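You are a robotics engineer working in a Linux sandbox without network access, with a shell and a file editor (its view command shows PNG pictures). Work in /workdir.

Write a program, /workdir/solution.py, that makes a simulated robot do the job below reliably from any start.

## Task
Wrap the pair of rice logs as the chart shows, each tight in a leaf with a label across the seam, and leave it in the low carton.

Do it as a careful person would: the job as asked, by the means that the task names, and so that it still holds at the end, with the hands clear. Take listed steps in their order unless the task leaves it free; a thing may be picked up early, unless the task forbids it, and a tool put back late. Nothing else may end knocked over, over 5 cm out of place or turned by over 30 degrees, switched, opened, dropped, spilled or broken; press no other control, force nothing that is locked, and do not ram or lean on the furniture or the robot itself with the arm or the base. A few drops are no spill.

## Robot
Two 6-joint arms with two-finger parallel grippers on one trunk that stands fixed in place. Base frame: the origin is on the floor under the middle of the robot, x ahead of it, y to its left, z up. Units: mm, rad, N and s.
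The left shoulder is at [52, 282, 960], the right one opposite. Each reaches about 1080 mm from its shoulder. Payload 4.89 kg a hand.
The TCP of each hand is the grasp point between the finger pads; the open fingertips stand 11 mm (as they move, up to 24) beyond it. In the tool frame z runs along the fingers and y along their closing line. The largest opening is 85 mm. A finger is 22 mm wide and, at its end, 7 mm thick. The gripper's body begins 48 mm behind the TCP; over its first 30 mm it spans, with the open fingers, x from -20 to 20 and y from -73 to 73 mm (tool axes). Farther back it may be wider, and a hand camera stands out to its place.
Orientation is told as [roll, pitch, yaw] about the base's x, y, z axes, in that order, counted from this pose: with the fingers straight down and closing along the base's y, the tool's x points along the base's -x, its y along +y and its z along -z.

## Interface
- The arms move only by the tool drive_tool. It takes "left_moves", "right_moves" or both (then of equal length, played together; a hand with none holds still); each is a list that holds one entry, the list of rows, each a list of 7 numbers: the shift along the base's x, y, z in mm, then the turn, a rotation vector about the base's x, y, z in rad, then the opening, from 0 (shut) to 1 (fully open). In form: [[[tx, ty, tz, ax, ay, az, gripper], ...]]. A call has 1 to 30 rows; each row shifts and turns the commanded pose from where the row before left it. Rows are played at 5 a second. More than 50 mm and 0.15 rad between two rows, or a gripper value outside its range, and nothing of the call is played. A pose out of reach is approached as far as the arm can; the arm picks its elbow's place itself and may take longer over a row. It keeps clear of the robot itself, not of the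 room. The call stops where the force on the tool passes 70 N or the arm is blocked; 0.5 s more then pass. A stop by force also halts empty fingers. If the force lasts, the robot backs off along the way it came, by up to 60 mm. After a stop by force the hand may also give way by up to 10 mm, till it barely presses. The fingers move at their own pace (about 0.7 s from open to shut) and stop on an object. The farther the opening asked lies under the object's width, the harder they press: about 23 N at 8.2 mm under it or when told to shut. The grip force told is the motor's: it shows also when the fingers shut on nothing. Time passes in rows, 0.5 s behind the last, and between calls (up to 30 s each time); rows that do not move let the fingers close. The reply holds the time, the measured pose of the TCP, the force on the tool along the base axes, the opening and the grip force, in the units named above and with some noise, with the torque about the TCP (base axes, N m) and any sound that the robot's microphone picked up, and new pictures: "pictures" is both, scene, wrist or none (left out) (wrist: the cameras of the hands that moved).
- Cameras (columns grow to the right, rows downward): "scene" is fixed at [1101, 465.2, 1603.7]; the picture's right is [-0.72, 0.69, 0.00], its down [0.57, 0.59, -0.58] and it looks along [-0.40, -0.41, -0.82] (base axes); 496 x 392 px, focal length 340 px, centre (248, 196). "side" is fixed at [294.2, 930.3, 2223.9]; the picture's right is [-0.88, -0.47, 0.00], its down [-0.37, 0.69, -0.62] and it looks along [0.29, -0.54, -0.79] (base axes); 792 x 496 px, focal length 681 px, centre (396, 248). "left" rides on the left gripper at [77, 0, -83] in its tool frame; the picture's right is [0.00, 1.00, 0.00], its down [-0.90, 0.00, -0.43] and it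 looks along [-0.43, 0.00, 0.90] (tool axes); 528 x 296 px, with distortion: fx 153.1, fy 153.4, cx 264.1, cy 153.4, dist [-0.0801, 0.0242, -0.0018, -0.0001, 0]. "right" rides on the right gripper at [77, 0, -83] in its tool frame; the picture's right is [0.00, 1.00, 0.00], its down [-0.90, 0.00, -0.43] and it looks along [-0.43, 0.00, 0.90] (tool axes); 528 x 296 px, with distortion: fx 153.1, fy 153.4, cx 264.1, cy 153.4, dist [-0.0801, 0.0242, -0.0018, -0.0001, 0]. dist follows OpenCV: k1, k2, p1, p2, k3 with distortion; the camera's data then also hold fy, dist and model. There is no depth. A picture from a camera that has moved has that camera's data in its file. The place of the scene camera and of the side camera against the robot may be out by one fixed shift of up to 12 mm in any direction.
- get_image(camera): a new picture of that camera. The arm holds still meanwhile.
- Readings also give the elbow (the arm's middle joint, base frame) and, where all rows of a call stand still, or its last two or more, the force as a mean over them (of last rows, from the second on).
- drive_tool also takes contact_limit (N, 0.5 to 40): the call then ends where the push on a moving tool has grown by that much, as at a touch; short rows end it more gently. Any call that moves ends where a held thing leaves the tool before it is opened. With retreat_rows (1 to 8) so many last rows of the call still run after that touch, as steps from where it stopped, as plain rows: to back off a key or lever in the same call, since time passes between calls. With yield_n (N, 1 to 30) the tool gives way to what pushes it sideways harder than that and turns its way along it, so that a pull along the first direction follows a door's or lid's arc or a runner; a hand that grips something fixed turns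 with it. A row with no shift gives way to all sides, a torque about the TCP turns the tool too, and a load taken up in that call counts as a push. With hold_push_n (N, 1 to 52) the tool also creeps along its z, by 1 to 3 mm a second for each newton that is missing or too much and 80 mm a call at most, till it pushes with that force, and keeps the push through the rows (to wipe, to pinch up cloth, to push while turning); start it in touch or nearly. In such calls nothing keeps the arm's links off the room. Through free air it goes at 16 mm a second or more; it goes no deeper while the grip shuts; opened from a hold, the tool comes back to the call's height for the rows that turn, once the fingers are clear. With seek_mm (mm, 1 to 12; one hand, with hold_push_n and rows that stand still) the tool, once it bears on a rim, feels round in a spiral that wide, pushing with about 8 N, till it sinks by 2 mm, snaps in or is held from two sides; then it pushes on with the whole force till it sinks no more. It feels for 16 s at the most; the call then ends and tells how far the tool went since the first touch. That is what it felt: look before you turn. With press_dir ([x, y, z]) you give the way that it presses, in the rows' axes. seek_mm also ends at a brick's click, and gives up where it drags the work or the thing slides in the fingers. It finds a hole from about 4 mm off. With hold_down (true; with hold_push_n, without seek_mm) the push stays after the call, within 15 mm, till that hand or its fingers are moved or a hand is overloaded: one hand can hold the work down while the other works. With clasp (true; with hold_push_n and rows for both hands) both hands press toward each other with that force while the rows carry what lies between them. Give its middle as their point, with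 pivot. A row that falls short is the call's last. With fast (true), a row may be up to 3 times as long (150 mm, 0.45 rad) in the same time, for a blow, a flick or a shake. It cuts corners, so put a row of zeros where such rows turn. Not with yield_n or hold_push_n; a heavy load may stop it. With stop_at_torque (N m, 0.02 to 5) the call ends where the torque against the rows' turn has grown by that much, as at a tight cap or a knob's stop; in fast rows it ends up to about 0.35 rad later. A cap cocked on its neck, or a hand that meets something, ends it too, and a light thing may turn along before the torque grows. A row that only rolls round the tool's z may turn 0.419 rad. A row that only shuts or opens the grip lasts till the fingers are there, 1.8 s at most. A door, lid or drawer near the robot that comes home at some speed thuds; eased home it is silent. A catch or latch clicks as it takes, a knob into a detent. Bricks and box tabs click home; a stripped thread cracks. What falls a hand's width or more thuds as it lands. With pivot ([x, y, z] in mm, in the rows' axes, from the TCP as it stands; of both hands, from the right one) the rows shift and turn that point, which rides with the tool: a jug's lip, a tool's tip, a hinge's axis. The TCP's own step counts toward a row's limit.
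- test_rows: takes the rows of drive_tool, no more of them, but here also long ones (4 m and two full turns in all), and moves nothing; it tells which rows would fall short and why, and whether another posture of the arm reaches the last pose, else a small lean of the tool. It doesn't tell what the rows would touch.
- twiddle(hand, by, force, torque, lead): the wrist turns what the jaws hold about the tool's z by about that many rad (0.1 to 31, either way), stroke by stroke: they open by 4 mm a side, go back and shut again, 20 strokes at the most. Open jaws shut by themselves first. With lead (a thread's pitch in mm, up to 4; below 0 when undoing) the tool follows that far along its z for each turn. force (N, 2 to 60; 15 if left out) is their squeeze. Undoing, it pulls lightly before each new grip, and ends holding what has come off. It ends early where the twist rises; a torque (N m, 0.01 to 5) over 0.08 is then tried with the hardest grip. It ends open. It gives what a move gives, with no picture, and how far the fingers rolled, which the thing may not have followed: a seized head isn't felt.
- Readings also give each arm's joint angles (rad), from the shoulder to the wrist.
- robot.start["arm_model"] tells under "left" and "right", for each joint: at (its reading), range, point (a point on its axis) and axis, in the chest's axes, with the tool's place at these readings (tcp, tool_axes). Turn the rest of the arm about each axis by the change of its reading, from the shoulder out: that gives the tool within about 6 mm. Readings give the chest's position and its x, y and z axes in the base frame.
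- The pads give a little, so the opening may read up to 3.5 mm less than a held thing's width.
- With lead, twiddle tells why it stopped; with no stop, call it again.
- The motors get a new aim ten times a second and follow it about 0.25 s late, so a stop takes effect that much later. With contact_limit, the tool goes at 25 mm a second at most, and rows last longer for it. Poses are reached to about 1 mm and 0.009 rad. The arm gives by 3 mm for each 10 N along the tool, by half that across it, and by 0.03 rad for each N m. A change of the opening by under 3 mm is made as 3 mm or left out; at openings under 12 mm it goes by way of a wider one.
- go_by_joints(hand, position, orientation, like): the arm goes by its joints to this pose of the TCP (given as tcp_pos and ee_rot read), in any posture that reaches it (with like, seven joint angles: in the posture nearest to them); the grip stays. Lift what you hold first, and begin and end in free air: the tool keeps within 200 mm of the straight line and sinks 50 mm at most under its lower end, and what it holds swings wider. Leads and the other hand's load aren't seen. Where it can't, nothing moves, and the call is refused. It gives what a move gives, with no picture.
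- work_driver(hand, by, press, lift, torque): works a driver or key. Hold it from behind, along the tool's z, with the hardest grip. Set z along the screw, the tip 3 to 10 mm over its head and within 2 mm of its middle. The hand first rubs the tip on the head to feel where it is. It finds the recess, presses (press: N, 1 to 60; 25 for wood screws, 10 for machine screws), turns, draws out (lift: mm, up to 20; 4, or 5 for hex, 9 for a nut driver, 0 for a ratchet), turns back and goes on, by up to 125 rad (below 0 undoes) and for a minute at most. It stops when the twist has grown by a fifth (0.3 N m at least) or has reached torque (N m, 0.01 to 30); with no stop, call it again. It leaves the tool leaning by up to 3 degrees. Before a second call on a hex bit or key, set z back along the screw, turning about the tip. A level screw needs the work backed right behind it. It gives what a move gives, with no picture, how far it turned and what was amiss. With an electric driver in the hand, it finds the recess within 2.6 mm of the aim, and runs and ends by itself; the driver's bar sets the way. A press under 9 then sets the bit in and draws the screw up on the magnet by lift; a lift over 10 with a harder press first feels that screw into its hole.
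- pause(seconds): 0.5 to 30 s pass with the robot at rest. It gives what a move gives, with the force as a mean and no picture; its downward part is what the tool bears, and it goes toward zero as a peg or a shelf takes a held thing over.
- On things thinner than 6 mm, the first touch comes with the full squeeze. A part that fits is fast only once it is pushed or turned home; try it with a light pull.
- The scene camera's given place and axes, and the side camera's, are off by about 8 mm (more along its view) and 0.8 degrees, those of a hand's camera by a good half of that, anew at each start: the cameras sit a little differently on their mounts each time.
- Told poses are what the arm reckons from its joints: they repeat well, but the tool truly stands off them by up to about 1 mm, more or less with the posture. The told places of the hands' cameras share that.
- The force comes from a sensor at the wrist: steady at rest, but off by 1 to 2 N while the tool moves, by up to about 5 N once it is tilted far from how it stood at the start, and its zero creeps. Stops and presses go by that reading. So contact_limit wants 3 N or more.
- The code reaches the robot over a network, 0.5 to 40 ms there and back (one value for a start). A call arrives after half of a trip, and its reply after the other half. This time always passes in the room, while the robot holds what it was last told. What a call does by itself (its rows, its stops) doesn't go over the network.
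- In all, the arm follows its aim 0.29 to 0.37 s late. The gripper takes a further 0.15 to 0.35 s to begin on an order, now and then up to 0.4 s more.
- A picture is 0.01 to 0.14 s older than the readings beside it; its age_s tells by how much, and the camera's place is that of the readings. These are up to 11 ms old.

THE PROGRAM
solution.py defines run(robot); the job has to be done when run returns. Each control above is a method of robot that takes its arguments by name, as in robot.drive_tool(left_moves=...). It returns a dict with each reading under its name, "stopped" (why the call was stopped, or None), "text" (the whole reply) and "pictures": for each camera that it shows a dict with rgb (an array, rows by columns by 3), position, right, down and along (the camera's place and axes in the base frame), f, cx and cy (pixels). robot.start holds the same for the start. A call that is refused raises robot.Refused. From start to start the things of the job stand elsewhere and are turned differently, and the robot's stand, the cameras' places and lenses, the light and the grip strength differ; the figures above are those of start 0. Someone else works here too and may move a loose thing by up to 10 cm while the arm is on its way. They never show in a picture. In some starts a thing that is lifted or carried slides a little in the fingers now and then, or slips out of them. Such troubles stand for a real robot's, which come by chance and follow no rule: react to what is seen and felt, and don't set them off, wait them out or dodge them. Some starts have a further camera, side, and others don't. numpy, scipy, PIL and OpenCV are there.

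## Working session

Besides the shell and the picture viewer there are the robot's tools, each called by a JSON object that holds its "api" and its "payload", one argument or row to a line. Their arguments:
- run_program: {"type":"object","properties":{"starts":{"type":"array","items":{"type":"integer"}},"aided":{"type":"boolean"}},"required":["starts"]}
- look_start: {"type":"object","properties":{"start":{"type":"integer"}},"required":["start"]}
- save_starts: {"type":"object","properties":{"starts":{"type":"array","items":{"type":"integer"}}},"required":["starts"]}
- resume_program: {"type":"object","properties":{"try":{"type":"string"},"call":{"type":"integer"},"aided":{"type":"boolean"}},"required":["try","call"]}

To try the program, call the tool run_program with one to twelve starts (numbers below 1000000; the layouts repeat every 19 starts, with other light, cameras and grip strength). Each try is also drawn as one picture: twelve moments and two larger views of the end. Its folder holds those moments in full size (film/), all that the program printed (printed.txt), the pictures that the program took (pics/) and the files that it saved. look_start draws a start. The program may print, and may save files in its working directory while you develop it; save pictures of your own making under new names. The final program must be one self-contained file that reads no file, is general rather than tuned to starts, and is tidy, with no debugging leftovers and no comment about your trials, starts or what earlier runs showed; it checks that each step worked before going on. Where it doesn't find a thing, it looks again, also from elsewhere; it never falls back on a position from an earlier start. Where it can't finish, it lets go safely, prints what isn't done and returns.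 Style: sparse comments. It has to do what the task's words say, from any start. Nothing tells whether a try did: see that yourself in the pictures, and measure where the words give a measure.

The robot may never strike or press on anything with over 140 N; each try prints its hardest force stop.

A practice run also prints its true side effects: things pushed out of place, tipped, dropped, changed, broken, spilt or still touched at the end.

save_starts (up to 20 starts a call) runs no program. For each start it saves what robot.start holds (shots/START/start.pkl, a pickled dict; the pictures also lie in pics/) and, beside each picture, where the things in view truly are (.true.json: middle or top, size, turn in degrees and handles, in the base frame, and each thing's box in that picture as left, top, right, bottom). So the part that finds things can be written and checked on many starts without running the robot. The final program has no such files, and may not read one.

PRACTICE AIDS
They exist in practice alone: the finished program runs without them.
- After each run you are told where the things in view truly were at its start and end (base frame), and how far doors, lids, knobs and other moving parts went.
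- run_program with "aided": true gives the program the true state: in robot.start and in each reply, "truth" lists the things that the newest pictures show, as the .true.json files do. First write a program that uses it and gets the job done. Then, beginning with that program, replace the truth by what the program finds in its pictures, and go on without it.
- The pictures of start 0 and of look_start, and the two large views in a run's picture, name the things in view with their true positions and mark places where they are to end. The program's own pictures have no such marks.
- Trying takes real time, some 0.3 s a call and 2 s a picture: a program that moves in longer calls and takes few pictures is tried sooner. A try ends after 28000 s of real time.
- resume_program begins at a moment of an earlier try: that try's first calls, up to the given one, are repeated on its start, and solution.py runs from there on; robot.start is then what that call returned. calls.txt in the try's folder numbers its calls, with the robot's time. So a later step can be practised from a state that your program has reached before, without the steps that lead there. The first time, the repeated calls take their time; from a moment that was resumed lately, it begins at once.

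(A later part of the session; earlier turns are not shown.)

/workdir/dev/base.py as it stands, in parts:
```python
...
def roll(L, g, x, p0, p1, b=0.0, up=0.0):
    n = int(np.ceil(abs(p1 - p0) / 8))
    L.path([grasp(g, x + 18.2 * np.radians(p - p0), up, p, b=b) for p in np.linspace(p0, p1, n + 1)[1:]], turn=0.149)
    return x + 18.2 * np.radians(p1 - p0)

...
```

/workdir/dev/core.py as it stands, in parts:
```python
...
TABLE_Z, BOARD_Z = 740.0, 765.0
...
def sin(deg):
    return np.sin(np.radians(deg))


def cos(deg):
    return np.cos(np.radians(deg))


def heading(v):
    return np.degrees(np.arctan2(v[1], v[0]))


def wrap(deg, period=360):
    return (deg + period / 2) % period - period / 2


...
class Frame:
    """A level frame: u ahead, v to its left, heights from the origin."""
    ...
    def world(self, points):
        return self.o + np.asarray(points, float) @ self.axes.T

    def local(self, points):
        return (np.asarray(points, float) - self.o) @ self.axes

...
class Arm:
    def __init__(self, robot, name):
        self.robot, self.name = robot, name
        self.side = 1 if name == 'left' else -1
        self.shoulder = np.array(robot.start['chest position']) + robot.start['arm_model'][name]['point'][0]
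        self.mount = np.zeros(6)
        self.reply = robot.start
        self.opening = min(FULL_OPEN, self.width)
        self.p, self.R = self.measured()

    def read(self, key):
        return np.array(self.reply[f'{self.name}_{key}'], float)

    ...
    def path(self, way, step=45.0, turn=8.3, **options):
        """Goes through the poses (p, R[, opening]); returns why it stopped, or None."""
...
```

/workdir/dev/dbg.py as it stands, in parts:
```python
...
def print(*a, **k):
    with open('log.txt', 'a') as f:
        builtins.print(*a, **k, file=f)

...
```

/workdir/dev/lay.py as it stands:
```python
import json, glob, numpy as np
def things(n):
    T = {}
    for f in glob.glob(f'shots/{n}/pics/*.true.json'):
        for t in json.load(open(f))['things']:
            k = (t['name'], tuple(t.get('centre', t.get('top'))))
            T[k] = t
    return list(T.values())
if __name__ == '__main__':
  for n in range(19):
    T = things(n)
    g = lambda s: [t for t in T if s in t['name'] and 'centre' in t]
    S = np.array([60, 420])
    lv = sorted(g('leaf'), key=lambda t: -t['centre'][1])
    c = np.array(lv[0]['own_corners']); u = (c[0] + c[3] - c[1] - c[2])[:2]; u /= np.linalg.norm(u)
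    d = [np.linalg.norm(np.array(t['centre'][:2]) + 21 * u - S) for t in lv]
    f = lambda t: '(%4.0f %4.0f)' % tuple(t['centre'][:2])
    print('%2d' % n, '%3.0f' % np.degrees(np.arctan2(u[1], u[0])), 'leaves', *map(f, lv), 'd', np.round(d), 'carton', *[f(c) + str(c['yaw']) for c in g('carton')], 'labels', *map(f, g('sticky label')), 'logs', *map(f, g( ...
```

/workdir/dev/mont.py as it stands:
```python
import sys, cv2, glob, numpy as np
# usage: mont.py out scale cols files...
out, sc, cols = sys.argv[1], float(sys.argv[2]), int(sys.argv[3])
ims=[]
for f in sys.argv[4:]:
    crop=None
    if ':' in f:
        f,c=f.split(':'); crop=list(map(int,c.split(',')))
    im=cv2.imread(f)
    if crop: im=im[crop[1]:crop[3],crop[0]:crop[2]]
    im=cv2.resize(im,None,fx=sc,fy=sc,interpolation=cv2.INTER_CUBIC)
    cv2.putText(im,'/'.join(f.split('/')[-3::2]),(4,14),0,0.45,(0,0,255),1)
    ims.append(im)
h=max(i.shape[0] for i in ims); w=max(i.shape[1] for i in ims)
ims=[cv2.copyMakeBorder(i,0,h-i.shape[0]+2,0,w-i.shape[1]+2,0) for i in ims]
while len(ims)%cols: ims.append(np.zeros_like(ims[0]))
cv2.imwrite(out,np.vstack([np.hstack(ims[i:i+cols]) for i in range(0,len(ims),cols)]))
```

View /workdir/tmp/a.png

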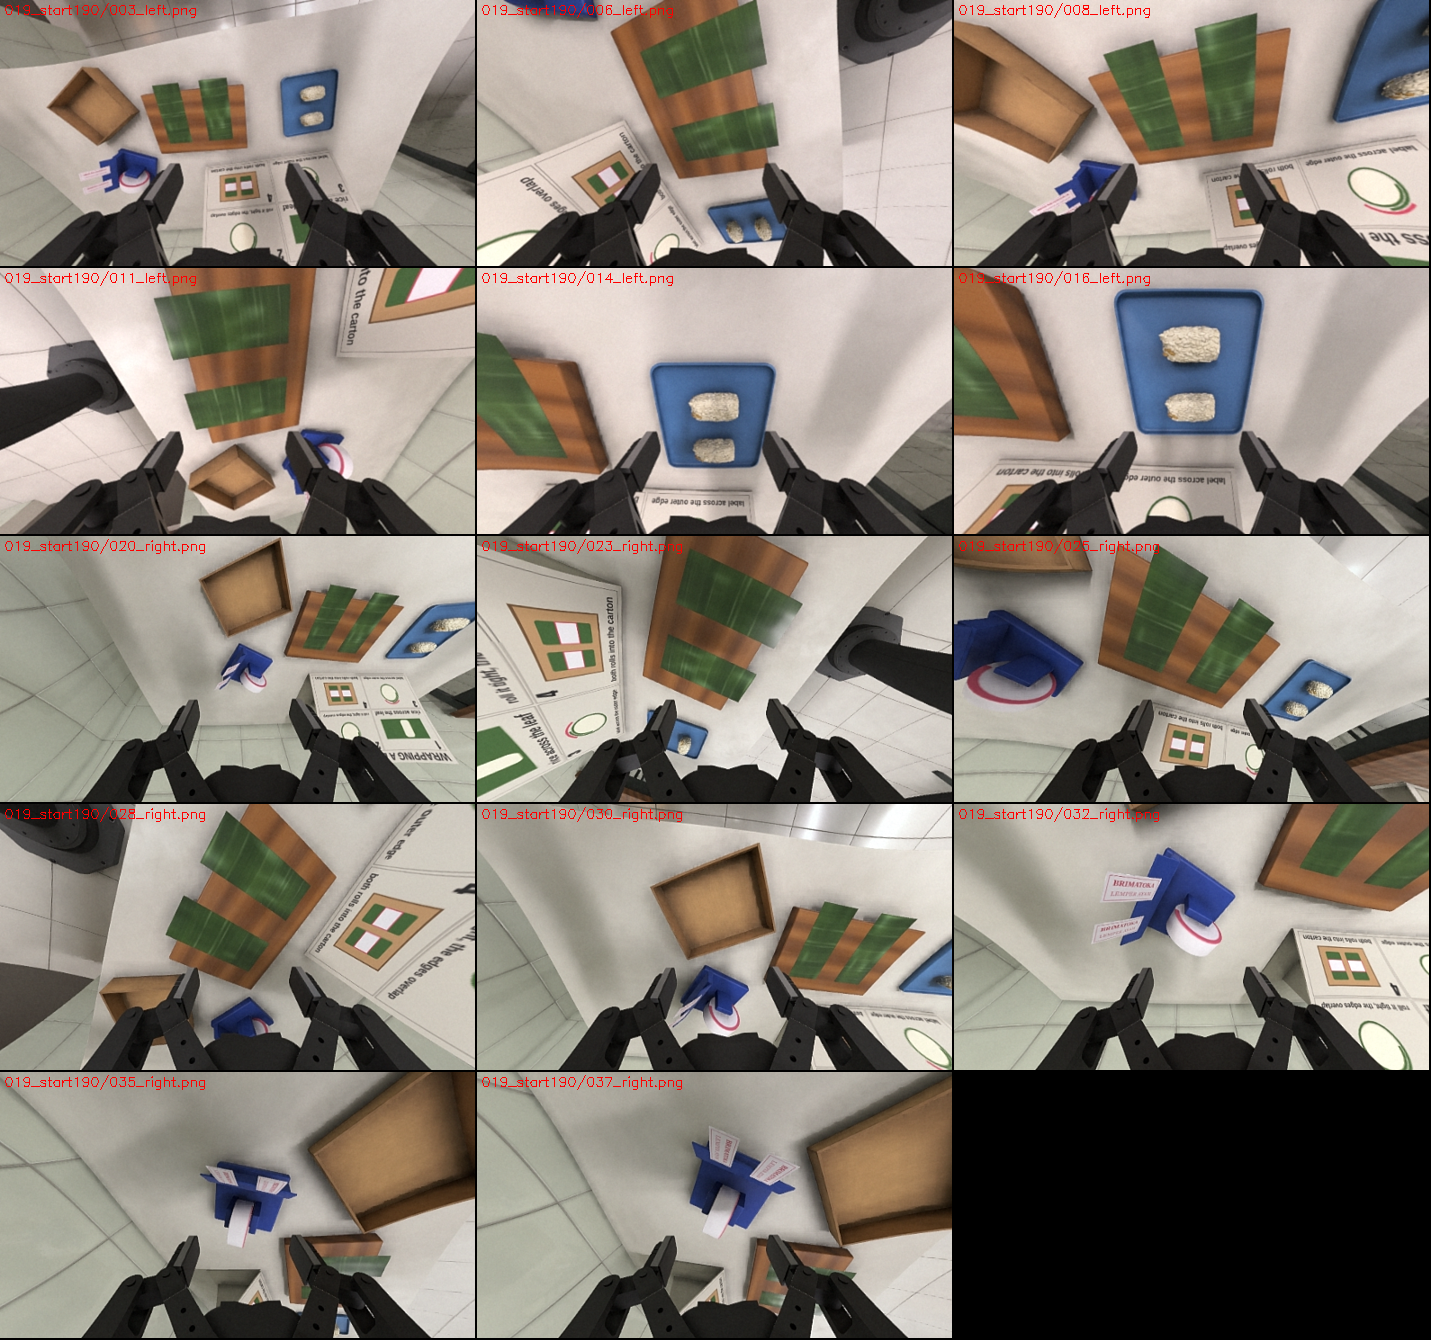

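```bash
cd /workdir; python3 dev/mont.py tmp/a.png 2 4 $(for d in runs/019_*; do echo $(ls $d/pics/*right.png | tail -3 | head -1):110,30,320,200; done)
```

```text
(no output)
```

View /workdir/tmp/a.png

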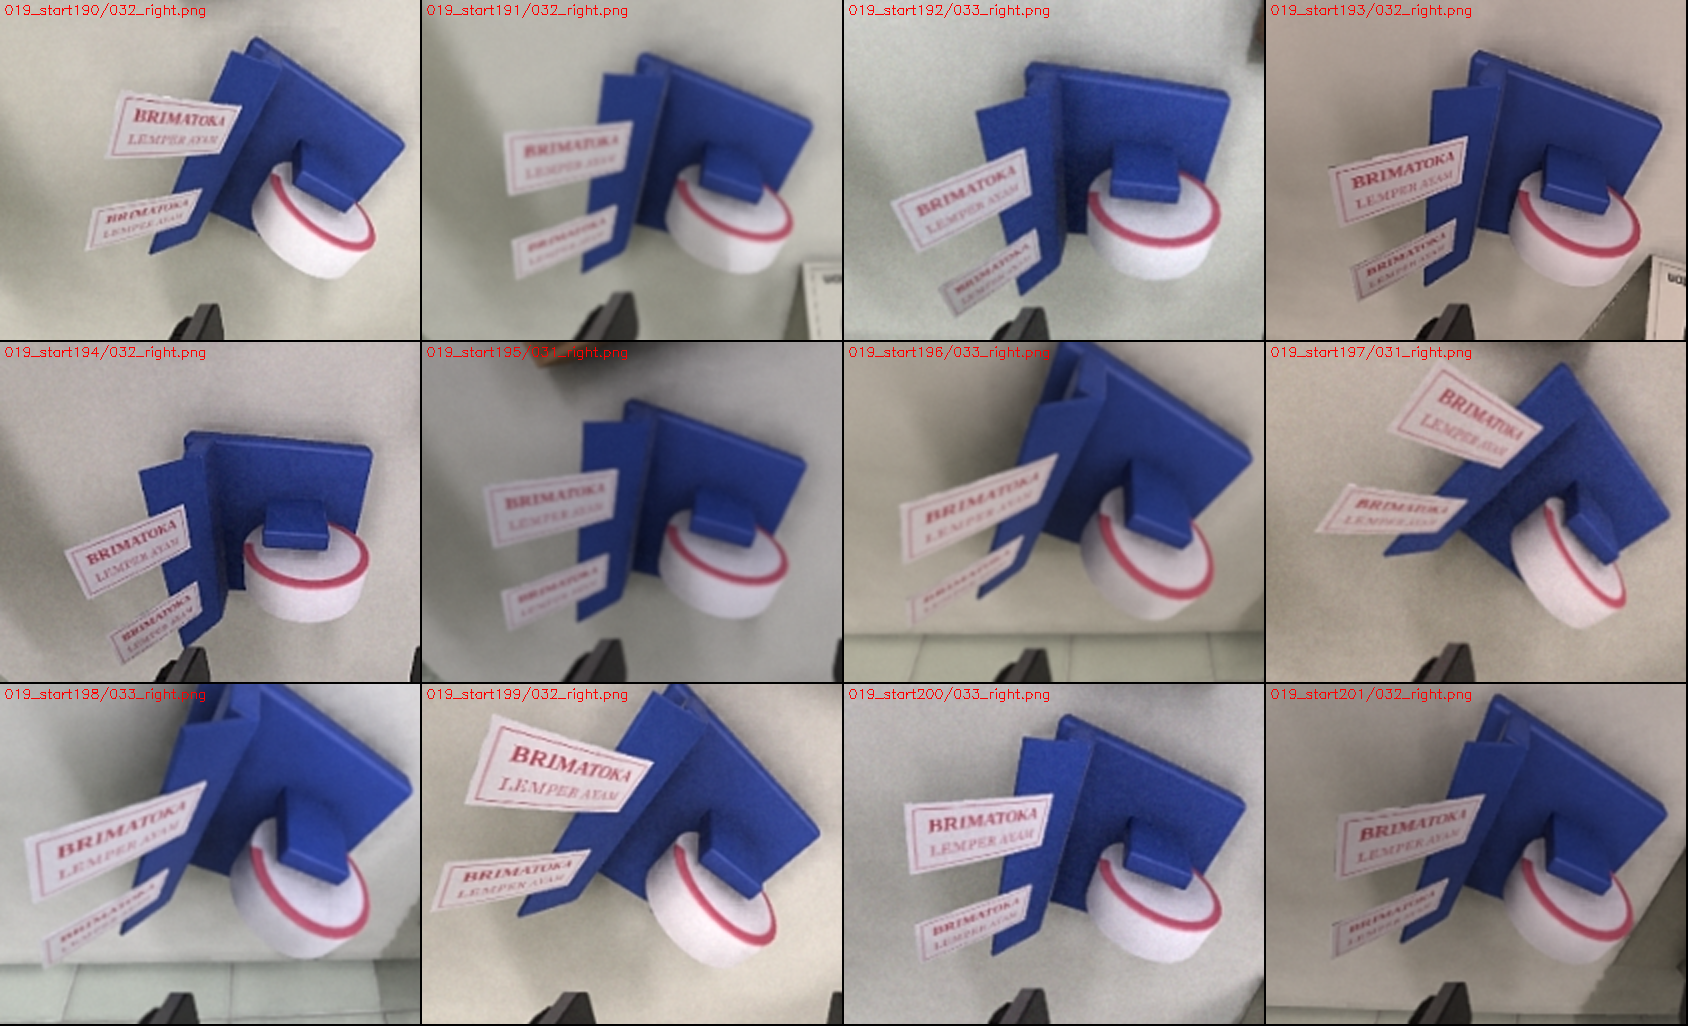

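```bash
cd /workdir; cat > dev/vis.py <<'E'


# ---------------------------------------------------------------- seeing

LEAF_LENGTH, LEAF_WIDTH = 165.0, 70.0
LOG_LENGTH, LOG_WIDTH = 58.0, 33.0
TRAY_Z, CARTON_Z = 744.0, 744.0
CARTON = (170.0, 140.0, 40.0)

# Linear mixes of red, green and blue that fall off at a thing's edge.
LEAFY, RICY, BLUISH, BROWNISH = (-1, 1, -0.2), (1, 0, 0), (-1, 0, 0.8), (0.8, 0, -1)


class Shot:
    """A hand camera's picture, balanced so that the table is white."""

    def __init__(self, arm, picture):
        self.arm = arm
        self.position = np.array(picture['position'], float)
        self.axes = Rot.from_matrix(np.column_stack([picture[k] for k in ('right', 'down', 'along')])).as_matrix()
        self.focal = np.array([picture['f'], picture.get('fy', picture['f'])])
        self.centre = np.array([picture['cx'], picture['cy']]) + PIXEL
        self.dist = np.array(picture.get('dist', np.zeros(5)), float)
        rgb = picture['rgb'].astype(np.float32)
        pale = rgb[rgb.min(2) > 0.72 * rgb.max(2)]
        self.rgb = rgb / np.median(pale[pale[:, 1] >= np.percentile(pale[:, 1], 70)], 0)

    def camera(self, mount=None):
        mount = self.arm.mount if mount is None else mount
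        return self.position + self.axes @ mount[:3], self.axes @ Rot.from_rotvec(mount[3:], degrees=True).as_matrix()

    def project(self, points, mount=None):
        eye, axes = self.camera(mount)
        c = (points - eye) @ axes
        x, y = np.moveaxis(np.clip(c[..., :2] / np.maximum(c[..., 2:], 1e-3), -4, 4), -1, 0)
        k1, k2, p1, p2, k3 = self.dist
        r2 = x * x + y * y
        gain = 1 + r2 * (k1 + r2 * (k2 + r2 * k3))
        bent = (x * gain + 2 * p1 * x * y + p2 * (r2 + 2 * x * x), y * gain + 2 * p2 * x * y + p1 * (r2 + 2 * y * y))
        return np.stack(bent, -1) * self.focal + self.centre

    def sample(self, pixels):
        """Colours at a two-dimensional array of pixels; NaN outside the picture."""
        return cv2.remap(self.rgb, pixels.astype(np.float32), None, cv2.INTER_LINEAR, borderValue=(np.nan,) * 3)

    def plan(self, frame, a, b, h=0.0):
        """The colours on a level plane at one cell a millimetre, indexed [a, b], and the cells' places."""
        cells = np.stack(np.meshgrid(np.arange(*a), np.arange(*b), [h], indexing='ij'), -1)[:, :, 0]
        return self.sample(self.project(frame.world(cells))), cells


def shares(rgb):
    return np.moveaxis(rgb / (rgb.sum(-1, keepdims=True) + 0.05), -1, 0)


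def is_green(rgb):
    r, g, b = shares(rgb)
    return (g - r > 0.035) & (g - b > 0.035)


def is_blue(rgb):
    r, g, b = shares(rgb)
    return (b - r > 0.15) & (b > g)


def is_brown(rgb):
    r, g, b = shares(rgb)
    return (r - b > 0.14) & (r - g > 0.04) & (g > b)


def patches(mask, cells, least, gap=3):
    """The cells of each connected patch of at least so many cells, largest first."""
    kernel = np.ones((gap, gap), np.uint8)
    mask = cv2.morphologyEx(cv2.morphologyEx(mask.astype(np.uint8), cv2.MORPH_CLOSE, kernel), cv2.MORPH_OPEN, kernel)
    _, ids, stats, _ = cv2.connectedComponentsWithStats(mask)
    order = 1 + np.argsort(-stats[1:, cv2.CC_STAT_AREA])
    return [cells[ids == i] for i in order if stats[i, cv2.CC_STAT_AREA] >= least]


def rectangle(patch):
    """Middle, heading of the long side, length and width."""
    middle, (length, width), yaw = cv2.minAreaRect(patch[:, :2].astype(np.float32))
    if width > length:
        length, width, yaw = width, length, yaw + 90
    return np.array(middle), wrap(yaw, 180), length, width


def box(length, width, *heights):
    return np.array([(a * length / 2, b * width / 2, h) for h in heights for a in (-1, 1) for b in (-1, 1)])


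def silhouette(shot, frame, corners):
    """The edges of a convex body's outline, in its own frame, with the inside on their left as the camera sees it."""
    eye, axes = shot.camera()
    c = (frame.world(corners) - eye) @ axes
    ring = corners[cv2.convexHull((c[:, :2] / c[:, 2:] * 1000).astype(np.float32), returnPoints=False)[::-1, 0]]
    return list(zip(ring, np.roll(ring, -1, 0)))


def edge_points(shot, frame, edges, mix, search):
    """For points along the edges: the points, the nearby pixels where the mix falls off most, the normals."""
    points, ahead = [], []
    for start, end in edges:
        length = np.linalg.norm(end - start)
        for t in np.arange(2.0, length - 1.9, 2.5):
            points.append(start + (end - start) * t / length)
            ahead.append(start + (end - start) * (t + 1) / length)
    points = np.array(points)
    pixels = shot.project(frame.world(points))
    along = shot.project(frame.world(ahead)) - pixels
    normals = along[:, ::-1] * (-1, 1) / (np.linalg.norm(along, axis=1, keepdims=True) + 1e-9)
    offsets = np.arange(-search - 1.5, search + 1.6, 0.25)
    rgb = shot.sample(pixels[:, None] + offsets[:, None] * normals[:, None])
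    profile = np.nan_to_num(rgb) @ np.array(mix, float)
    fall = profile[:, :-8] - profile[:, 8:]
    peak = fall.max(1, keepdims=True)
    near = np.abs(np.arange(fall.shape[1]) - fall.argmax(1)[:, None]) <= 6
    weight = np.maximum(fall - 0.5 * peak, 0) * near + 1e-9
    found = pixels + normals * (weight @ offsets[4:-4] / weight.sum(1))[:, None]
    good = np.isfinite(rgb).all((1, 2)) & (peak[:, 0] > 0.05)
    return points[good], found[good], normals[good], len(points)


def align(shots, frames, outline, mix, searches=(6, 3, 2), calibrate=False):
    """Fits the frames, and if asked the camera's mount, to the edges. Also tells the share of edge that fits."""
    arm = shots[0].arm
    for search in searches:
        seen = [(shot, i, *edge_points(shot, frame, outline(shot, frame), mix, search))
                for shot in shots for i, frame in enumerate(frames)]
        count = 3 * len(frames)

        def misses(x):
            mount = x[count + 1:] if calibrate else None
            moved = [frame.moved(*x[3 * i:3 * i + 3]) for i, frame in enumerate(frames)]
            out = [((shot.project(moved[i].world(points), mount) - found) * normals).sum(1) + x[count]
                   for shot, i, points, found, normals, _ in seen]
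            return np.concatenate(out + [x[:count] / 20, x[count:count + 1], x[count + 1:] / MOUNT_SPREAD[:len(x) - count - 1]])

        x = np.r_[np.zeros(count + 1), arm.mount if calibrate else []]
        x = least_squares(misses, x, loss='cauchy', f_scale=search / 4).x
        fitting = np.sum(np.abs(misses(x)[:-len(x)]) < 1.2) / sum(s[-1] for s in seen)
        frames = [frame.moved(*x[3 * i:3 * i + 3]) for i, frame in enumerate(frames)]
        if calibrate:
            arm.mount = x[count + 1:]
    align.grow = x[count]
    return frames, fitting


MOUNT_SPREAD = np.array([8.0, 8.0, 8.0, 1.0, 1.0, 1.0])
PIXEL = -0.5
ON_BOARD = Frame((0, 0, BOARD_Z), 0)


def leaf_outline(shot, frame):
    return silhouette(shot, frame, box(LEAF_LENGTH, LEAF_WIDTH, 0.5))


def spot_leaves(shot):
    """Open leaves, each by its middle, from left to right."""
    rgb, cells = shot.plan(ON_BOARD, (600, 1050), (-350, 500))
    leaves = []
    for patch in patches(is_green(rgb), cells, 6000, 5):
        middle, yaw, length, width = rectangle(patch)
        if abs(length - LEAF_LENGTH) < 25 and abs(width - LEAF_WIDTH) < 15:
            leaves.append(Frame((*middle, BOARD_Z), yaw))
    return sorted(leaves, key=lambda leaf: -leaf.o[1])
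E
cat > dev/off.py <<'E'
import sys, json, glob, pickle, re
sys.path.insert(0, 'dev')
from lay import things
for f in ('core', 'vis'): exec(open(f'dev/{f}.py').read())
class FakeArm:
    def __init__(s, name): s.name = name; s.mount = np.zeros(6)
def load(f, arm):
    p = json.load(open(f[:-4] + '.json')); p['rgb'] = cv2.imread(f)[..., ::-1]
    s = Shot(arm, p); s.file = f
    return s
def shots_of(d):
    arms = {n: FakeArm(n) for n in ('left', 'right')}
    tags = [l.split()[1] for l in open(glob.glob(d + '/**/log.txt', recursive=True)[0]) if l.startswith('shot')]
    fs = sorted((f for f in glob.glob(d + '/pics/*.png') if '/000_' not in f), key=lambda f: int(f.split('/')[-1].split('_')[0]))
    out = {}
    for t, f in zip(tags, fs):
        n = f[:-4].split('_')[-1]
        out.setdefault((n, t), []).append(load(f, arms[n]))
    return arms, out
def true_of(d, name):
    n = int(re.findall(r'start(\d+)', d)[0]) % 19
    return [t for t in things(n) if name in t['name'] and 'centre' in t]
def runs(n): return sorted(glob.glob(f'runs/{n}_*'), key=lambda d: int(re.findall(r'start(\d+)', d)[0]))
np.set_printoptions(precision=1, suppress=True, linewidth=200)
E
cat > tmp/t1.py <<'E'
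exec(open('dev/off.py').read())
import time
for d in runs('019'):
    arms, S = shots_of(d)
    lv = spot_leaves(S['left', 'survey'][0])
    tr = sorted(true_of(d, 'leaf'), key=lambda t: -t['centre'][1])
    tc = [np.mean(t['own_corners'], 0) for t in tr]
    ty = [heading(np.array(t['own_corners'])[[0, 3]].sum(0) - np.array(t['own_corners'])[[1, 2]].sum(0)) for t in tr]
    e = lambda lv: np.array([[*(l.o - c)[:2], l.yaw - y] for l, c, y in zip(lv, tc, ty)]).ravel()
    print(d[-3:], len(lv), e(lv))
    for n in ('left', 'right'):
        t0 = time.time()
        l2, fit = align(S[n, 'cal'], lv, leaf_outline, LEAFY, (12, 6, 3, 2), True)
        print('    ', n[0], e(l2), 'fit %.2f grow %.2f' % (fit, align.grow), arms[n].mount, '%.1fs' % (time.time() - t0))
E
python3 tmp/t1.py
```

```text
190 2 [-5.6 -4.   0.8 -5.1 -7.7 -0.2]
     l [ 1.4 -0.3 -0.9 -0.3  0.4 -0.9] fit 1.00 grow -0.34 [ 3.4  1.4  8.2 -0.1 -0.2  0.9] 0.2s
     r [ 0.9  0.1 -0.9 -0.8  0.3 -0.8] fit 0.98 grow -0.16 [-5.2 -1.3 -8.2  0.  -0.3  1.1] 0.2s
191 2 [-3.8  5.5  0.4 -7.8  6.3 -1.2]
     l [ 2.3 -0.3  0.   2.3  0.3 -0.1] fit 1.00 grow -0.38 [-1.8  2.2  0.7 -0.3  0.  -0.7] 0.2s
     r [-0.2 -0.2  0.  -0.1  0.3  0. ] fit 1.00 grow -0.34 [-3.   3.1 -4.9 -0.2 -0.4  0.6] 0.2s
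192 2 [0.5 3.5 0.  0.5 4.5 0. ]
     l [-0.1 -1.3  0.2  0.5 -1.   0.2] fit 1.00 grow -0.26 [-3.  -0.5 -4.4 -0.  -0.   0. ] 0.2s
     r [ 0.7 -0.3 -0.   0.7  0.1 -0. ] fit 1.00 grow -0.28 [-1.2 -2.1  1.2 -0.1 -0.1 -0.2] 0.2s
193 2 [ 1.3  0.6 -0.1  2.2 -1.7  0.1]
     l [ 0.9 -0.5  0.   1.2 -0.  -0. ] fit 1.00 grow -0.24 [-1.2 -2.1  8.5  0.2  0.   0.6] 0.2s
     r [ 1.   0.4 -0.3  0.5  0.9 -0.4] fit 0.98 grow -0.17 [-2.4 -0.5 -0.7  0.3  0.   0.2] 0.2s
194 2 [ 1.4 -1.4 -0.5  1.9 -1.1 -0. ]
     l [-0.5  0.2  0.3 -0.1  0.8 -0.1] fit 1.00 grow -0.27 [-2.4  0.5  1.9  0.5  0.3  0.2] 0.2s
     r [ 0.1 -0.4  0.1 -0.1  0.2 -0.3] fit 0.99 grow -0.16 [-1.1 -2.7 -6.7 -0.3  0.1  0.3] 0.2s
195 2 [-2.2  3.8  0.4 -2.7  4.  -0.2]
     l [ 0.4 -1.1 -0.1  0.1 -0.7 -0.3] fit 1.00 grow -0.24 [-3.2  1.4  2.7  0.1 -0.2 -0. ] 0.2s
     r [ 0.1 -0.3  0.   0.1  0.3 -0.1] fit 0.99 grow -0.35 [ 0.5  1.9 -3.8  0.1 -0.1  0.2] 0.2s
196 2 [ 6.6  1.2 -1.   6.4  3.8 -0.2]
     l [0.5 0.1 0.  0.7 0.4 0.2] fit 1.00 grow -0.29 [-1.4 -8.4 -9.7 -0.3  0.1 -0.1] 0.2s
     r [ 0.3  0.3 -0.2 -0.   0.7 -0. ] fit 0.98 grow -0.30 [-1.9 -0.9  0.6  0.2 -0.3  0.2] 0.2s
197 2 [-4.4  5.4  1.1 -4.1  2.2  0. ]
     l [ 0.5  1.2 -0.1  0.7  1.7 -0.1] fit 1.00 grow -0.26 [-2.5  1.3  6.7 -0.1  0.   0.2] 0.2s
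     r [ 1.7 -1.2 -1.8 -1.6 -0.5 -1.7] fit 0.97 grow -0.22 [-1.4  1.2 -0.1 -0.  -0.9  1.4] 0.2s
198 2 [-6.1  3.9  0.9 -5.   4.1  1. ]
     l [-1.4  0.3  0.3 -0.6  0.   0.1] fit 1.00 grow -0.29 [ 1.4  2.2  3.3 -0.2 -0.5 -0.2] 0.2s
     r [-0.4 -0.9  0.  -0.  -0.6 -0.1] fit 0.96 grow -0.27 [-1.3 -0.3  7.2 -0.  -0.1  0.1] 0.2s
199 2 [-4.7 -7.7 -0.6 -5.  -6.  -0.6]
     l [ 0.2 -1.2 -0.8 -1.4 -0.4 -0.7] fit 1.00 grow -0.23 [ 2.4 -0.3 -3.6 -0.3  0.2  0.5] 0.2s
     r [ 1.2 -2.2 -0.3  0.6 -1.5 -0.3] fit 0.96 grow -0.24 [ 7.4 -0.1 10.2  0.  -0.2  0.4] 0.2s
200 2 [-7.  -4.8 -0.8 -7.6 -5.6 -0.4]
     l [ 1.3 -0.4 -0.2  0.8  0.2 -0. ] fit 0.99 grow -0.21 [ 3.3  4.9  8.   0.   0.2 -0.1] 0.2s
     r [ 0.3  0.2 -0.   0.2  0.7  0.2] fit 0.99 grow -0.19 [-4.   0.2  4.9 -0.1  0.4 -0. ] 0.2s
201 2 [-6.7 -0.5 -0.8 -5.8  3.3  0.1]
     l [-1.2 -0.5  0.3 -0.4 -0.2  0.4] fit 1.00 grow -0.27 [-0.8  2.4 -7.8 -0.5  0.1 -0.3] 0.2s
     r [-0.2  0.4 -0.2 -0.4  0.7 -0.1] fit 0.97 grow -0.21 [-1.1  0.7 -2.1 -0.4  0.3  0.5] 0.2s
```

```bash
cd /workdir; sed -i "s/align(S\[n, 'cal'\], lv/align(S[n, 'cal'] + S[n, 'survey'], lv/" tmp/t1.py; python3 tmp/t1.py | grep -v '^[0-9]' | cut -c1-100
```

```text
     l [ 0.5 -0.1 -0.   0.5  0.1 -0. ] fit 1.00 grow -0.24 [ 2.2  1.4  7.6 -0.1  0.3  0.2] 0.2s
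     r [ 0.1  0.2 -0.1  0.   0.2 -0. ] fit 0.99 grow -0.13 [-5.9 -1.2 -8.3  0.   0.   0.4] 0.2s
     l [ 2.2 -0.1 -0.   2.2  0.2 -0.1] fit 1.00 grow -0.27 [-1.2  2.  -0.  -0.4 -0.1 -0.8] 0.3s
     r [-0.1 -0.1 -0.1 -0.3  0.2 -0.1] fit 1.00 grow -0.26 [-2.8  3.2 -5.3 -0.2 -0.5  0.7] 0.3s
     l [ 0.1 -1.1  0.1  0.3 -1.1  0.1] fit 1.00 grow -0.17 [-2.3 -0.8 -4.9 -0.1 -0.2  0.1] 0.2s
     r [ 0.5 -0.2  0.1  0.8 -0.1  0.1] fit 1.00 grow -0.16 [-1.4 -1.9  0.7 -0.1 -0.1 -0.3] 0.2s
     l [ 1.1 -0.5 -0.1  1.  -0.  -0.2] fit 1.00 grow -0.20 [-0.9 -2.1  8.3  0.2 -0.1  0.7] 0.2s
     r [ 0.6  0.6  0.1  0.8  0.7 -0. ] fit 0.99 grow -0.08 [-3.1 -0.4 -1.1  0.3  0.3 -0.1] 0.2s
     l [-0.4  0.4  0.1 -0.3  0.7 -0.2] fit 1.00 grow -0.17 [-2.1  0.5  1.4  0.5  0.2  0.3] 0.2s
     r [-0.1 -0.2  0.2  0.1  0.1 -0.1] fit 0.99 grow -0.08 [-1.3 -2.6 -7.1 -0.2  0.2  0.2] 0.2s
     l [ 0.2 -1.   0.   0.2 -0.8 -0.1] fit 1.00 grow -0.17 [-3.2  1.4  2.3  0.  -0.2 -0.2] 0.2s
     r [ 0.1 -0.1 -0.  -0.1  0.1 -0.2] fit 0.99 grow -0.25 [ 0.8  2.  -4.3  0.1 -0.2  0.2] 0.2s
     l [ 0.6  0.2 -0.   0.6  0.4  0.2] fit 1.00 grow -0.23 [ -1.1  -8.5 -10.1  -0.4  -0.   -0.1] 0.2
     r [ 0.1  0.5 -0.   0.1  0.6  0.1] fit 0.99 grow -0.21 [-2.1 -0.8  0.2  0.2 -0.2  0.1] 0.2s
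     l [0.4 1.3 0.  0.7 1.6 0. ] fit 1.00 grow -0.20 [-2.6  1.3  6.4 -0.2  0.1  0.1] 0.2s
     r [ 0.2 -1.1 -0.2  0.2 -0.8 -0.1] fit 0.98 grow -0.20 [-2.9  1.2 -0.1 -0.1 -0.1  0. ] 0.2s
     l [-1.   0.2 -0.  -0.9  0.1 -0.2] fit 1.00 grow -0.31 [ 2.1  2.   3.4 -0.2 -0.7  0.1] 0.2s
     r [-0.4 -0.8  0.  -0.1 -0.7 -0.1] fit 0.97 grow -0.19 [-1.2 -0.2  6.8 -0.  -0.1  0.1] 0.2s
     l [-0.7 -0.9  0.1 -0.6 -0.7  0.1] fit 1.00 grow -0.14 [ 1.  -0.7 -4.2 -0.4  0.7 -0.2] 0.2s
     r [ 1.  -2.  -0.1  0.7 -1.7 -0.1] fit 0.97 grow -0.13 [ 7.2  0.   9.7  0.  -0.2  0.3] 0.2s
     l [ 1.  -0.4  0.   1.   0.1  0.2] fit 1.00 grow -0.15 [ 3.1  4.7  7.7 -0.1  0.4 -0.3] 0.2s
     r [ 0.3  0.3 -0.   0.2  0.6  0.1] fit 0.99 grow -0.10 [-4.1  0.3  4.5 -0.1  0.4 -0. ] 0.2s
     l [-1.  -0.5  0.2 -0.6 -0.2  0.2] fit 1.00 grow -0.24 [-0.6  2.5 -8.  -0.5  0.  -0.1] 0.2s
     r [-0.5  0.5  0.2 -0.2  0.6  0.2] fit 0.98 grow -0.15 [-1.4  0.7 -2.4 -0.4  0.5  0.2] 0.2s
```

```bash
cd /workdir; cat >> dev/off.py <<'E'
def calibrated(d):
    arms, S = shots_of(d)
    lv = spot_leaves(S['left', 'survey'][0])
    for n in arms:
        if (n, 'cal') in S: align(S[n, 'cal'] + S[n, 'survey'][:1], lv, leaf_outline, LEAFY, (12, 6, 3, 2), True)
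    return arms, S
def true_holder(d):
    k = np.array([t['own_corners'] for t in true_of(d, 'sticky label')])
    top = k[:, :2].mean((0, 1)); foot = k[:, 2:].mean((0, 1))
    across = k[1].mean(0) - k[0].mean(0)
    across *= np.sign(across[0])
    return Frame((*top[:2], 0), heading(across) + 90), top, foot
E
cat > tmp/t2.py <<'E'
exec(open('dev/off.py').read())
acc = []; acc2 = []; acc3=[]
for d in runs('019'):
    arms, S = calibrated(d)
    f, top, foot = true_holder(d)
    print(f.local(top), f.local(foot), end=' | ')
    s, b = np.meshgrid(np.arange(-15, 90, 0.25), np.arange(-80, 80, 0.25), indexing='ij')
    pts = f.world(np.stack([s * cos(52.5), b, 858 - s * sin(52.5)], -1))
    for t in ('labA', 'labC'):
        sh = S['right', t][0]
        (acc if t == 'labA' else acc2).append(np.nan_to_num(sh.sample(sh.project(pts))))
    s, b = np.meshgrid(np.arange(-10, 200, 0.5), np.arange(-160, 160, 0.5), indexing='ij')
    pts = f.world(np.stack([s, b, 0*s+750], -1)); sh = S['right', 'labA'][0]
    acc3.append(np.nan_to_num(sh.sample(sh.project(pts))))
o = np.vstack([np.hstack([np.mean(acc, 0), np.mean(acc2, 0)]),np.hstack([acc[3], np.mean(acc3,0)])])
cv2.imwrite('tmp/a.png', np.clip(o[..., ::-1] * 220, 0, 255).astype(np.uint8))
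E
python3 tmp/t2.py
```

```text
[  0.   0. 858.] [ 37.1   0.1 809. ] | [  0.   0. 858.] [ 36.8  -0.2 809. ] | [  0.   0. 858.] [ 37.4  -0.2 809. ] | [  0.   0. 858.] [ 37.2  -0.1 809. ] | [  0.   0. 858.] [ 37.3   0.1 809. ] | [  0.   0. 858.] [ 37.2   0.1 809. ] | [  0.   0. 858.] [ 37.5   0.2 809. ] | [  0.   0. 858.] [ 37.4   0.1 809. ] | [  0.   0. 858.] [ 37.5  -0.4 809. ] | [  0.   0. 858.] [ 37.1  -0.2 809. ] | [  0.   0. 858.] [ 37.4   0.1 809. ] | [  0.   0. 858.] [ 37.2   0.5 809. ] | 
```

View /workdir/tmp/a.png

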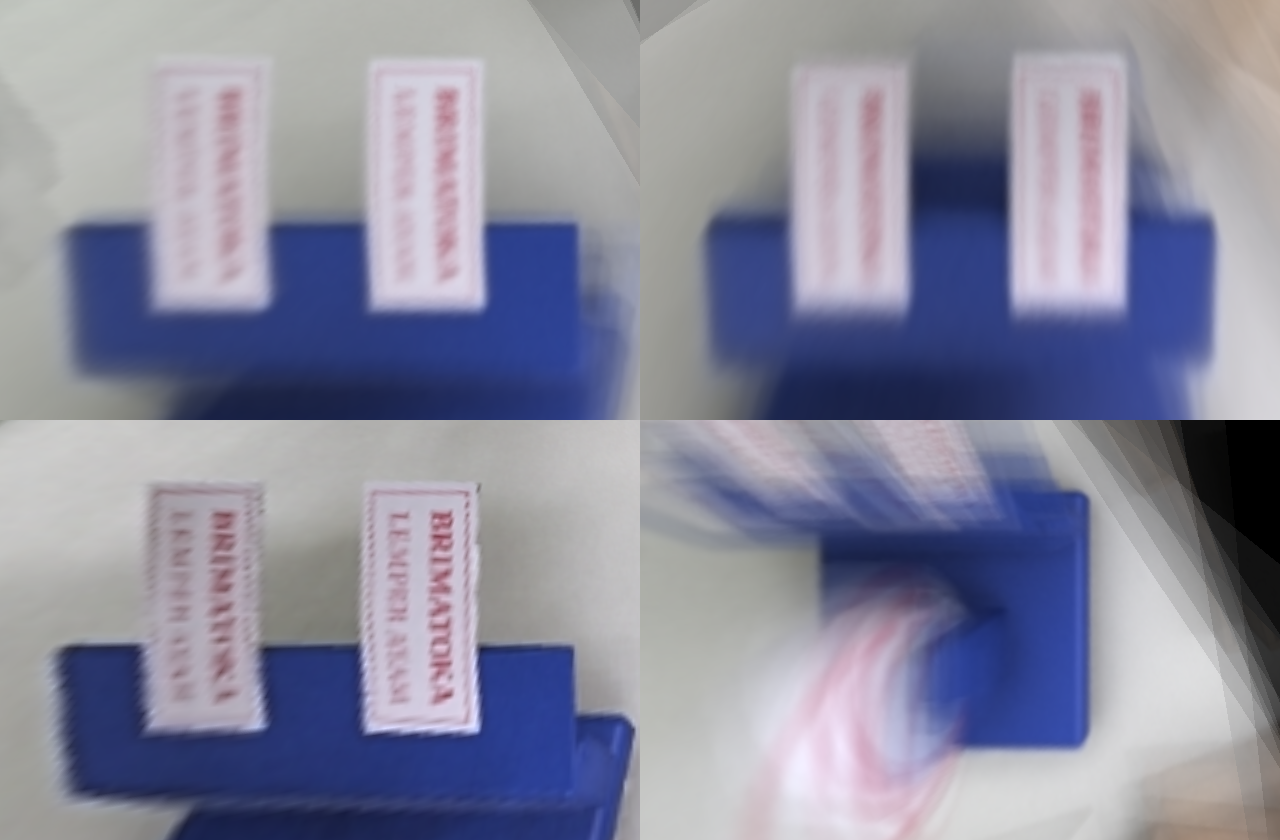

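```bash
cd /workdir; cat > tmp/t3.py <<'E'
exec(open('dev/off.py').read())
np.set_printoptions(precision=2)
rows=[]
for d in runs('019'):
    arms, S = calibrated(d)
    t = sorted(true_of(d, 'log'), key=lambda t: t['centre'][0])[0]
    f = Frame(t['centre'], t['yaw'])
    out=[]
    for sh in (S['left', 'survey'][0], S['left', 'log'][0]):
        rgb, cells = sh.plan(f, (-110, 110), (-110, 110), 8)
        core = rgb[100:120, 88:132].reshape(-1, 3)
        tray = rgb[95:125, 50:62].reshape(-1, 3)
        tab = rgb[80:140, 0:8].reshape(-1, 3)
        out += [core.mean(0), core[:,1].std().round(2), tray.mean(0), tab.mean(0)]
        rows.append(np.nan_to_num(rgb))
    print(d[-3:], *out)
o = np.vstack([np.hstack(rows[i:i+8]) for i in range(0, 24, 8)])
cv2.imwrite('tmp/a.png', np.clip(o[..., ::-1] * 220, 0, 255).astype(np.uint8))
E
python3 tmp/t3.py
```

```text
190 [0.93 0.91 0.83] 0.08 [0.35 0.52 0.76] [0.96 0.96 0.96] [0.89 0.87 0.79] 0.1 [0.33 0.51 0.76] [1.   0.99 0.99]
191 [1.06 1.05 0.97] 0.07 [0.38 0.57 0.84] [1.   0.99 1.  ] [1.05 1.03 0.95] 0.08 [0.33 0.52 0.79] [0.86 0.85 0.84]
192 [1.03 1.01 0.93] 0.08 [0.36 0.56 0.82] [1.01 1.01 1.01] [1.   0.99 0.92] 0.07 [0.36 0.55 0.81] [0.93 0.92 0.92]
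193 [0.98 0.96 0.87] 0.1 [0.28 0.42 0.6 ] [0.68 0.68 0.66] [0.95 0.93 0.85] 0.08 [0.32 0.49 0.74] [0.91 0.91 0.91]
194 [1.04 1.02 0.93] 0.1 [0.36 0.55 0.83] [0.83 0.83 0.83] [1.02 0.99 0.9 ] 0.11 [0.35 0.53 0.8 ] [0.47 0.42 0.38]
195 [1.02 0.99 0.9 ] 0.1 [0.35 0.53 0.79] [0.99 0.99 1.  ] [1.   0.98 0.89] 0.08 [0.34 0.53 0.8 ] [1.03 1.03 1.03]
196 [0.98 0.96 0.87] 0.11 [0.38 0.55 0.8 ] [0.99 0.99 1.  ] [0.9  0.87 0.79] 0.08 [0.31 0.48 0.72] [0.85 0.85 0.84]
197 [0.81 0.79 0.7 ] 0.09 [0.36 0.5  0.73] [0.82 0.81 0.81] [0.77 0.74 0.66] 0.08 [0.29 0.44 0.65] [0.46 0.37 0.3 ]
198 [0.98 0.96 0.88] 0.08 [0.35 0.53 0.78] [0.98 0.98 0.99] [0.96 0.93 0.85] 0.09 [0.33 0.51 0.78] [0.96 0.96 0.96]
199 [0.96 0.93 0.85] 0.12 [0.3  0.43 0.63] [0.72 0.71 0.7 ] [0.86 0.83 0.75] 0.08 [0.33 0.5  0.73] [0.86 0.85 0.84]
200 [0.89 0.86 0.78] 0.13 [0.28 0.39 0.54] [0.81 0.8  0.8 ] [0.86 0.83 0.75] 0.08 [0.3  0.47 0.7 ] [0.72 0.71 0.71]
201 [0.68 0.66 0.58] 0.07 [0.3  0.44 0.66] [0.93 0.93 0.94] [0.85 0.83 0.74] 0.07 [0.33 0.5  0.75] [0.95 0.95 0.94]
```

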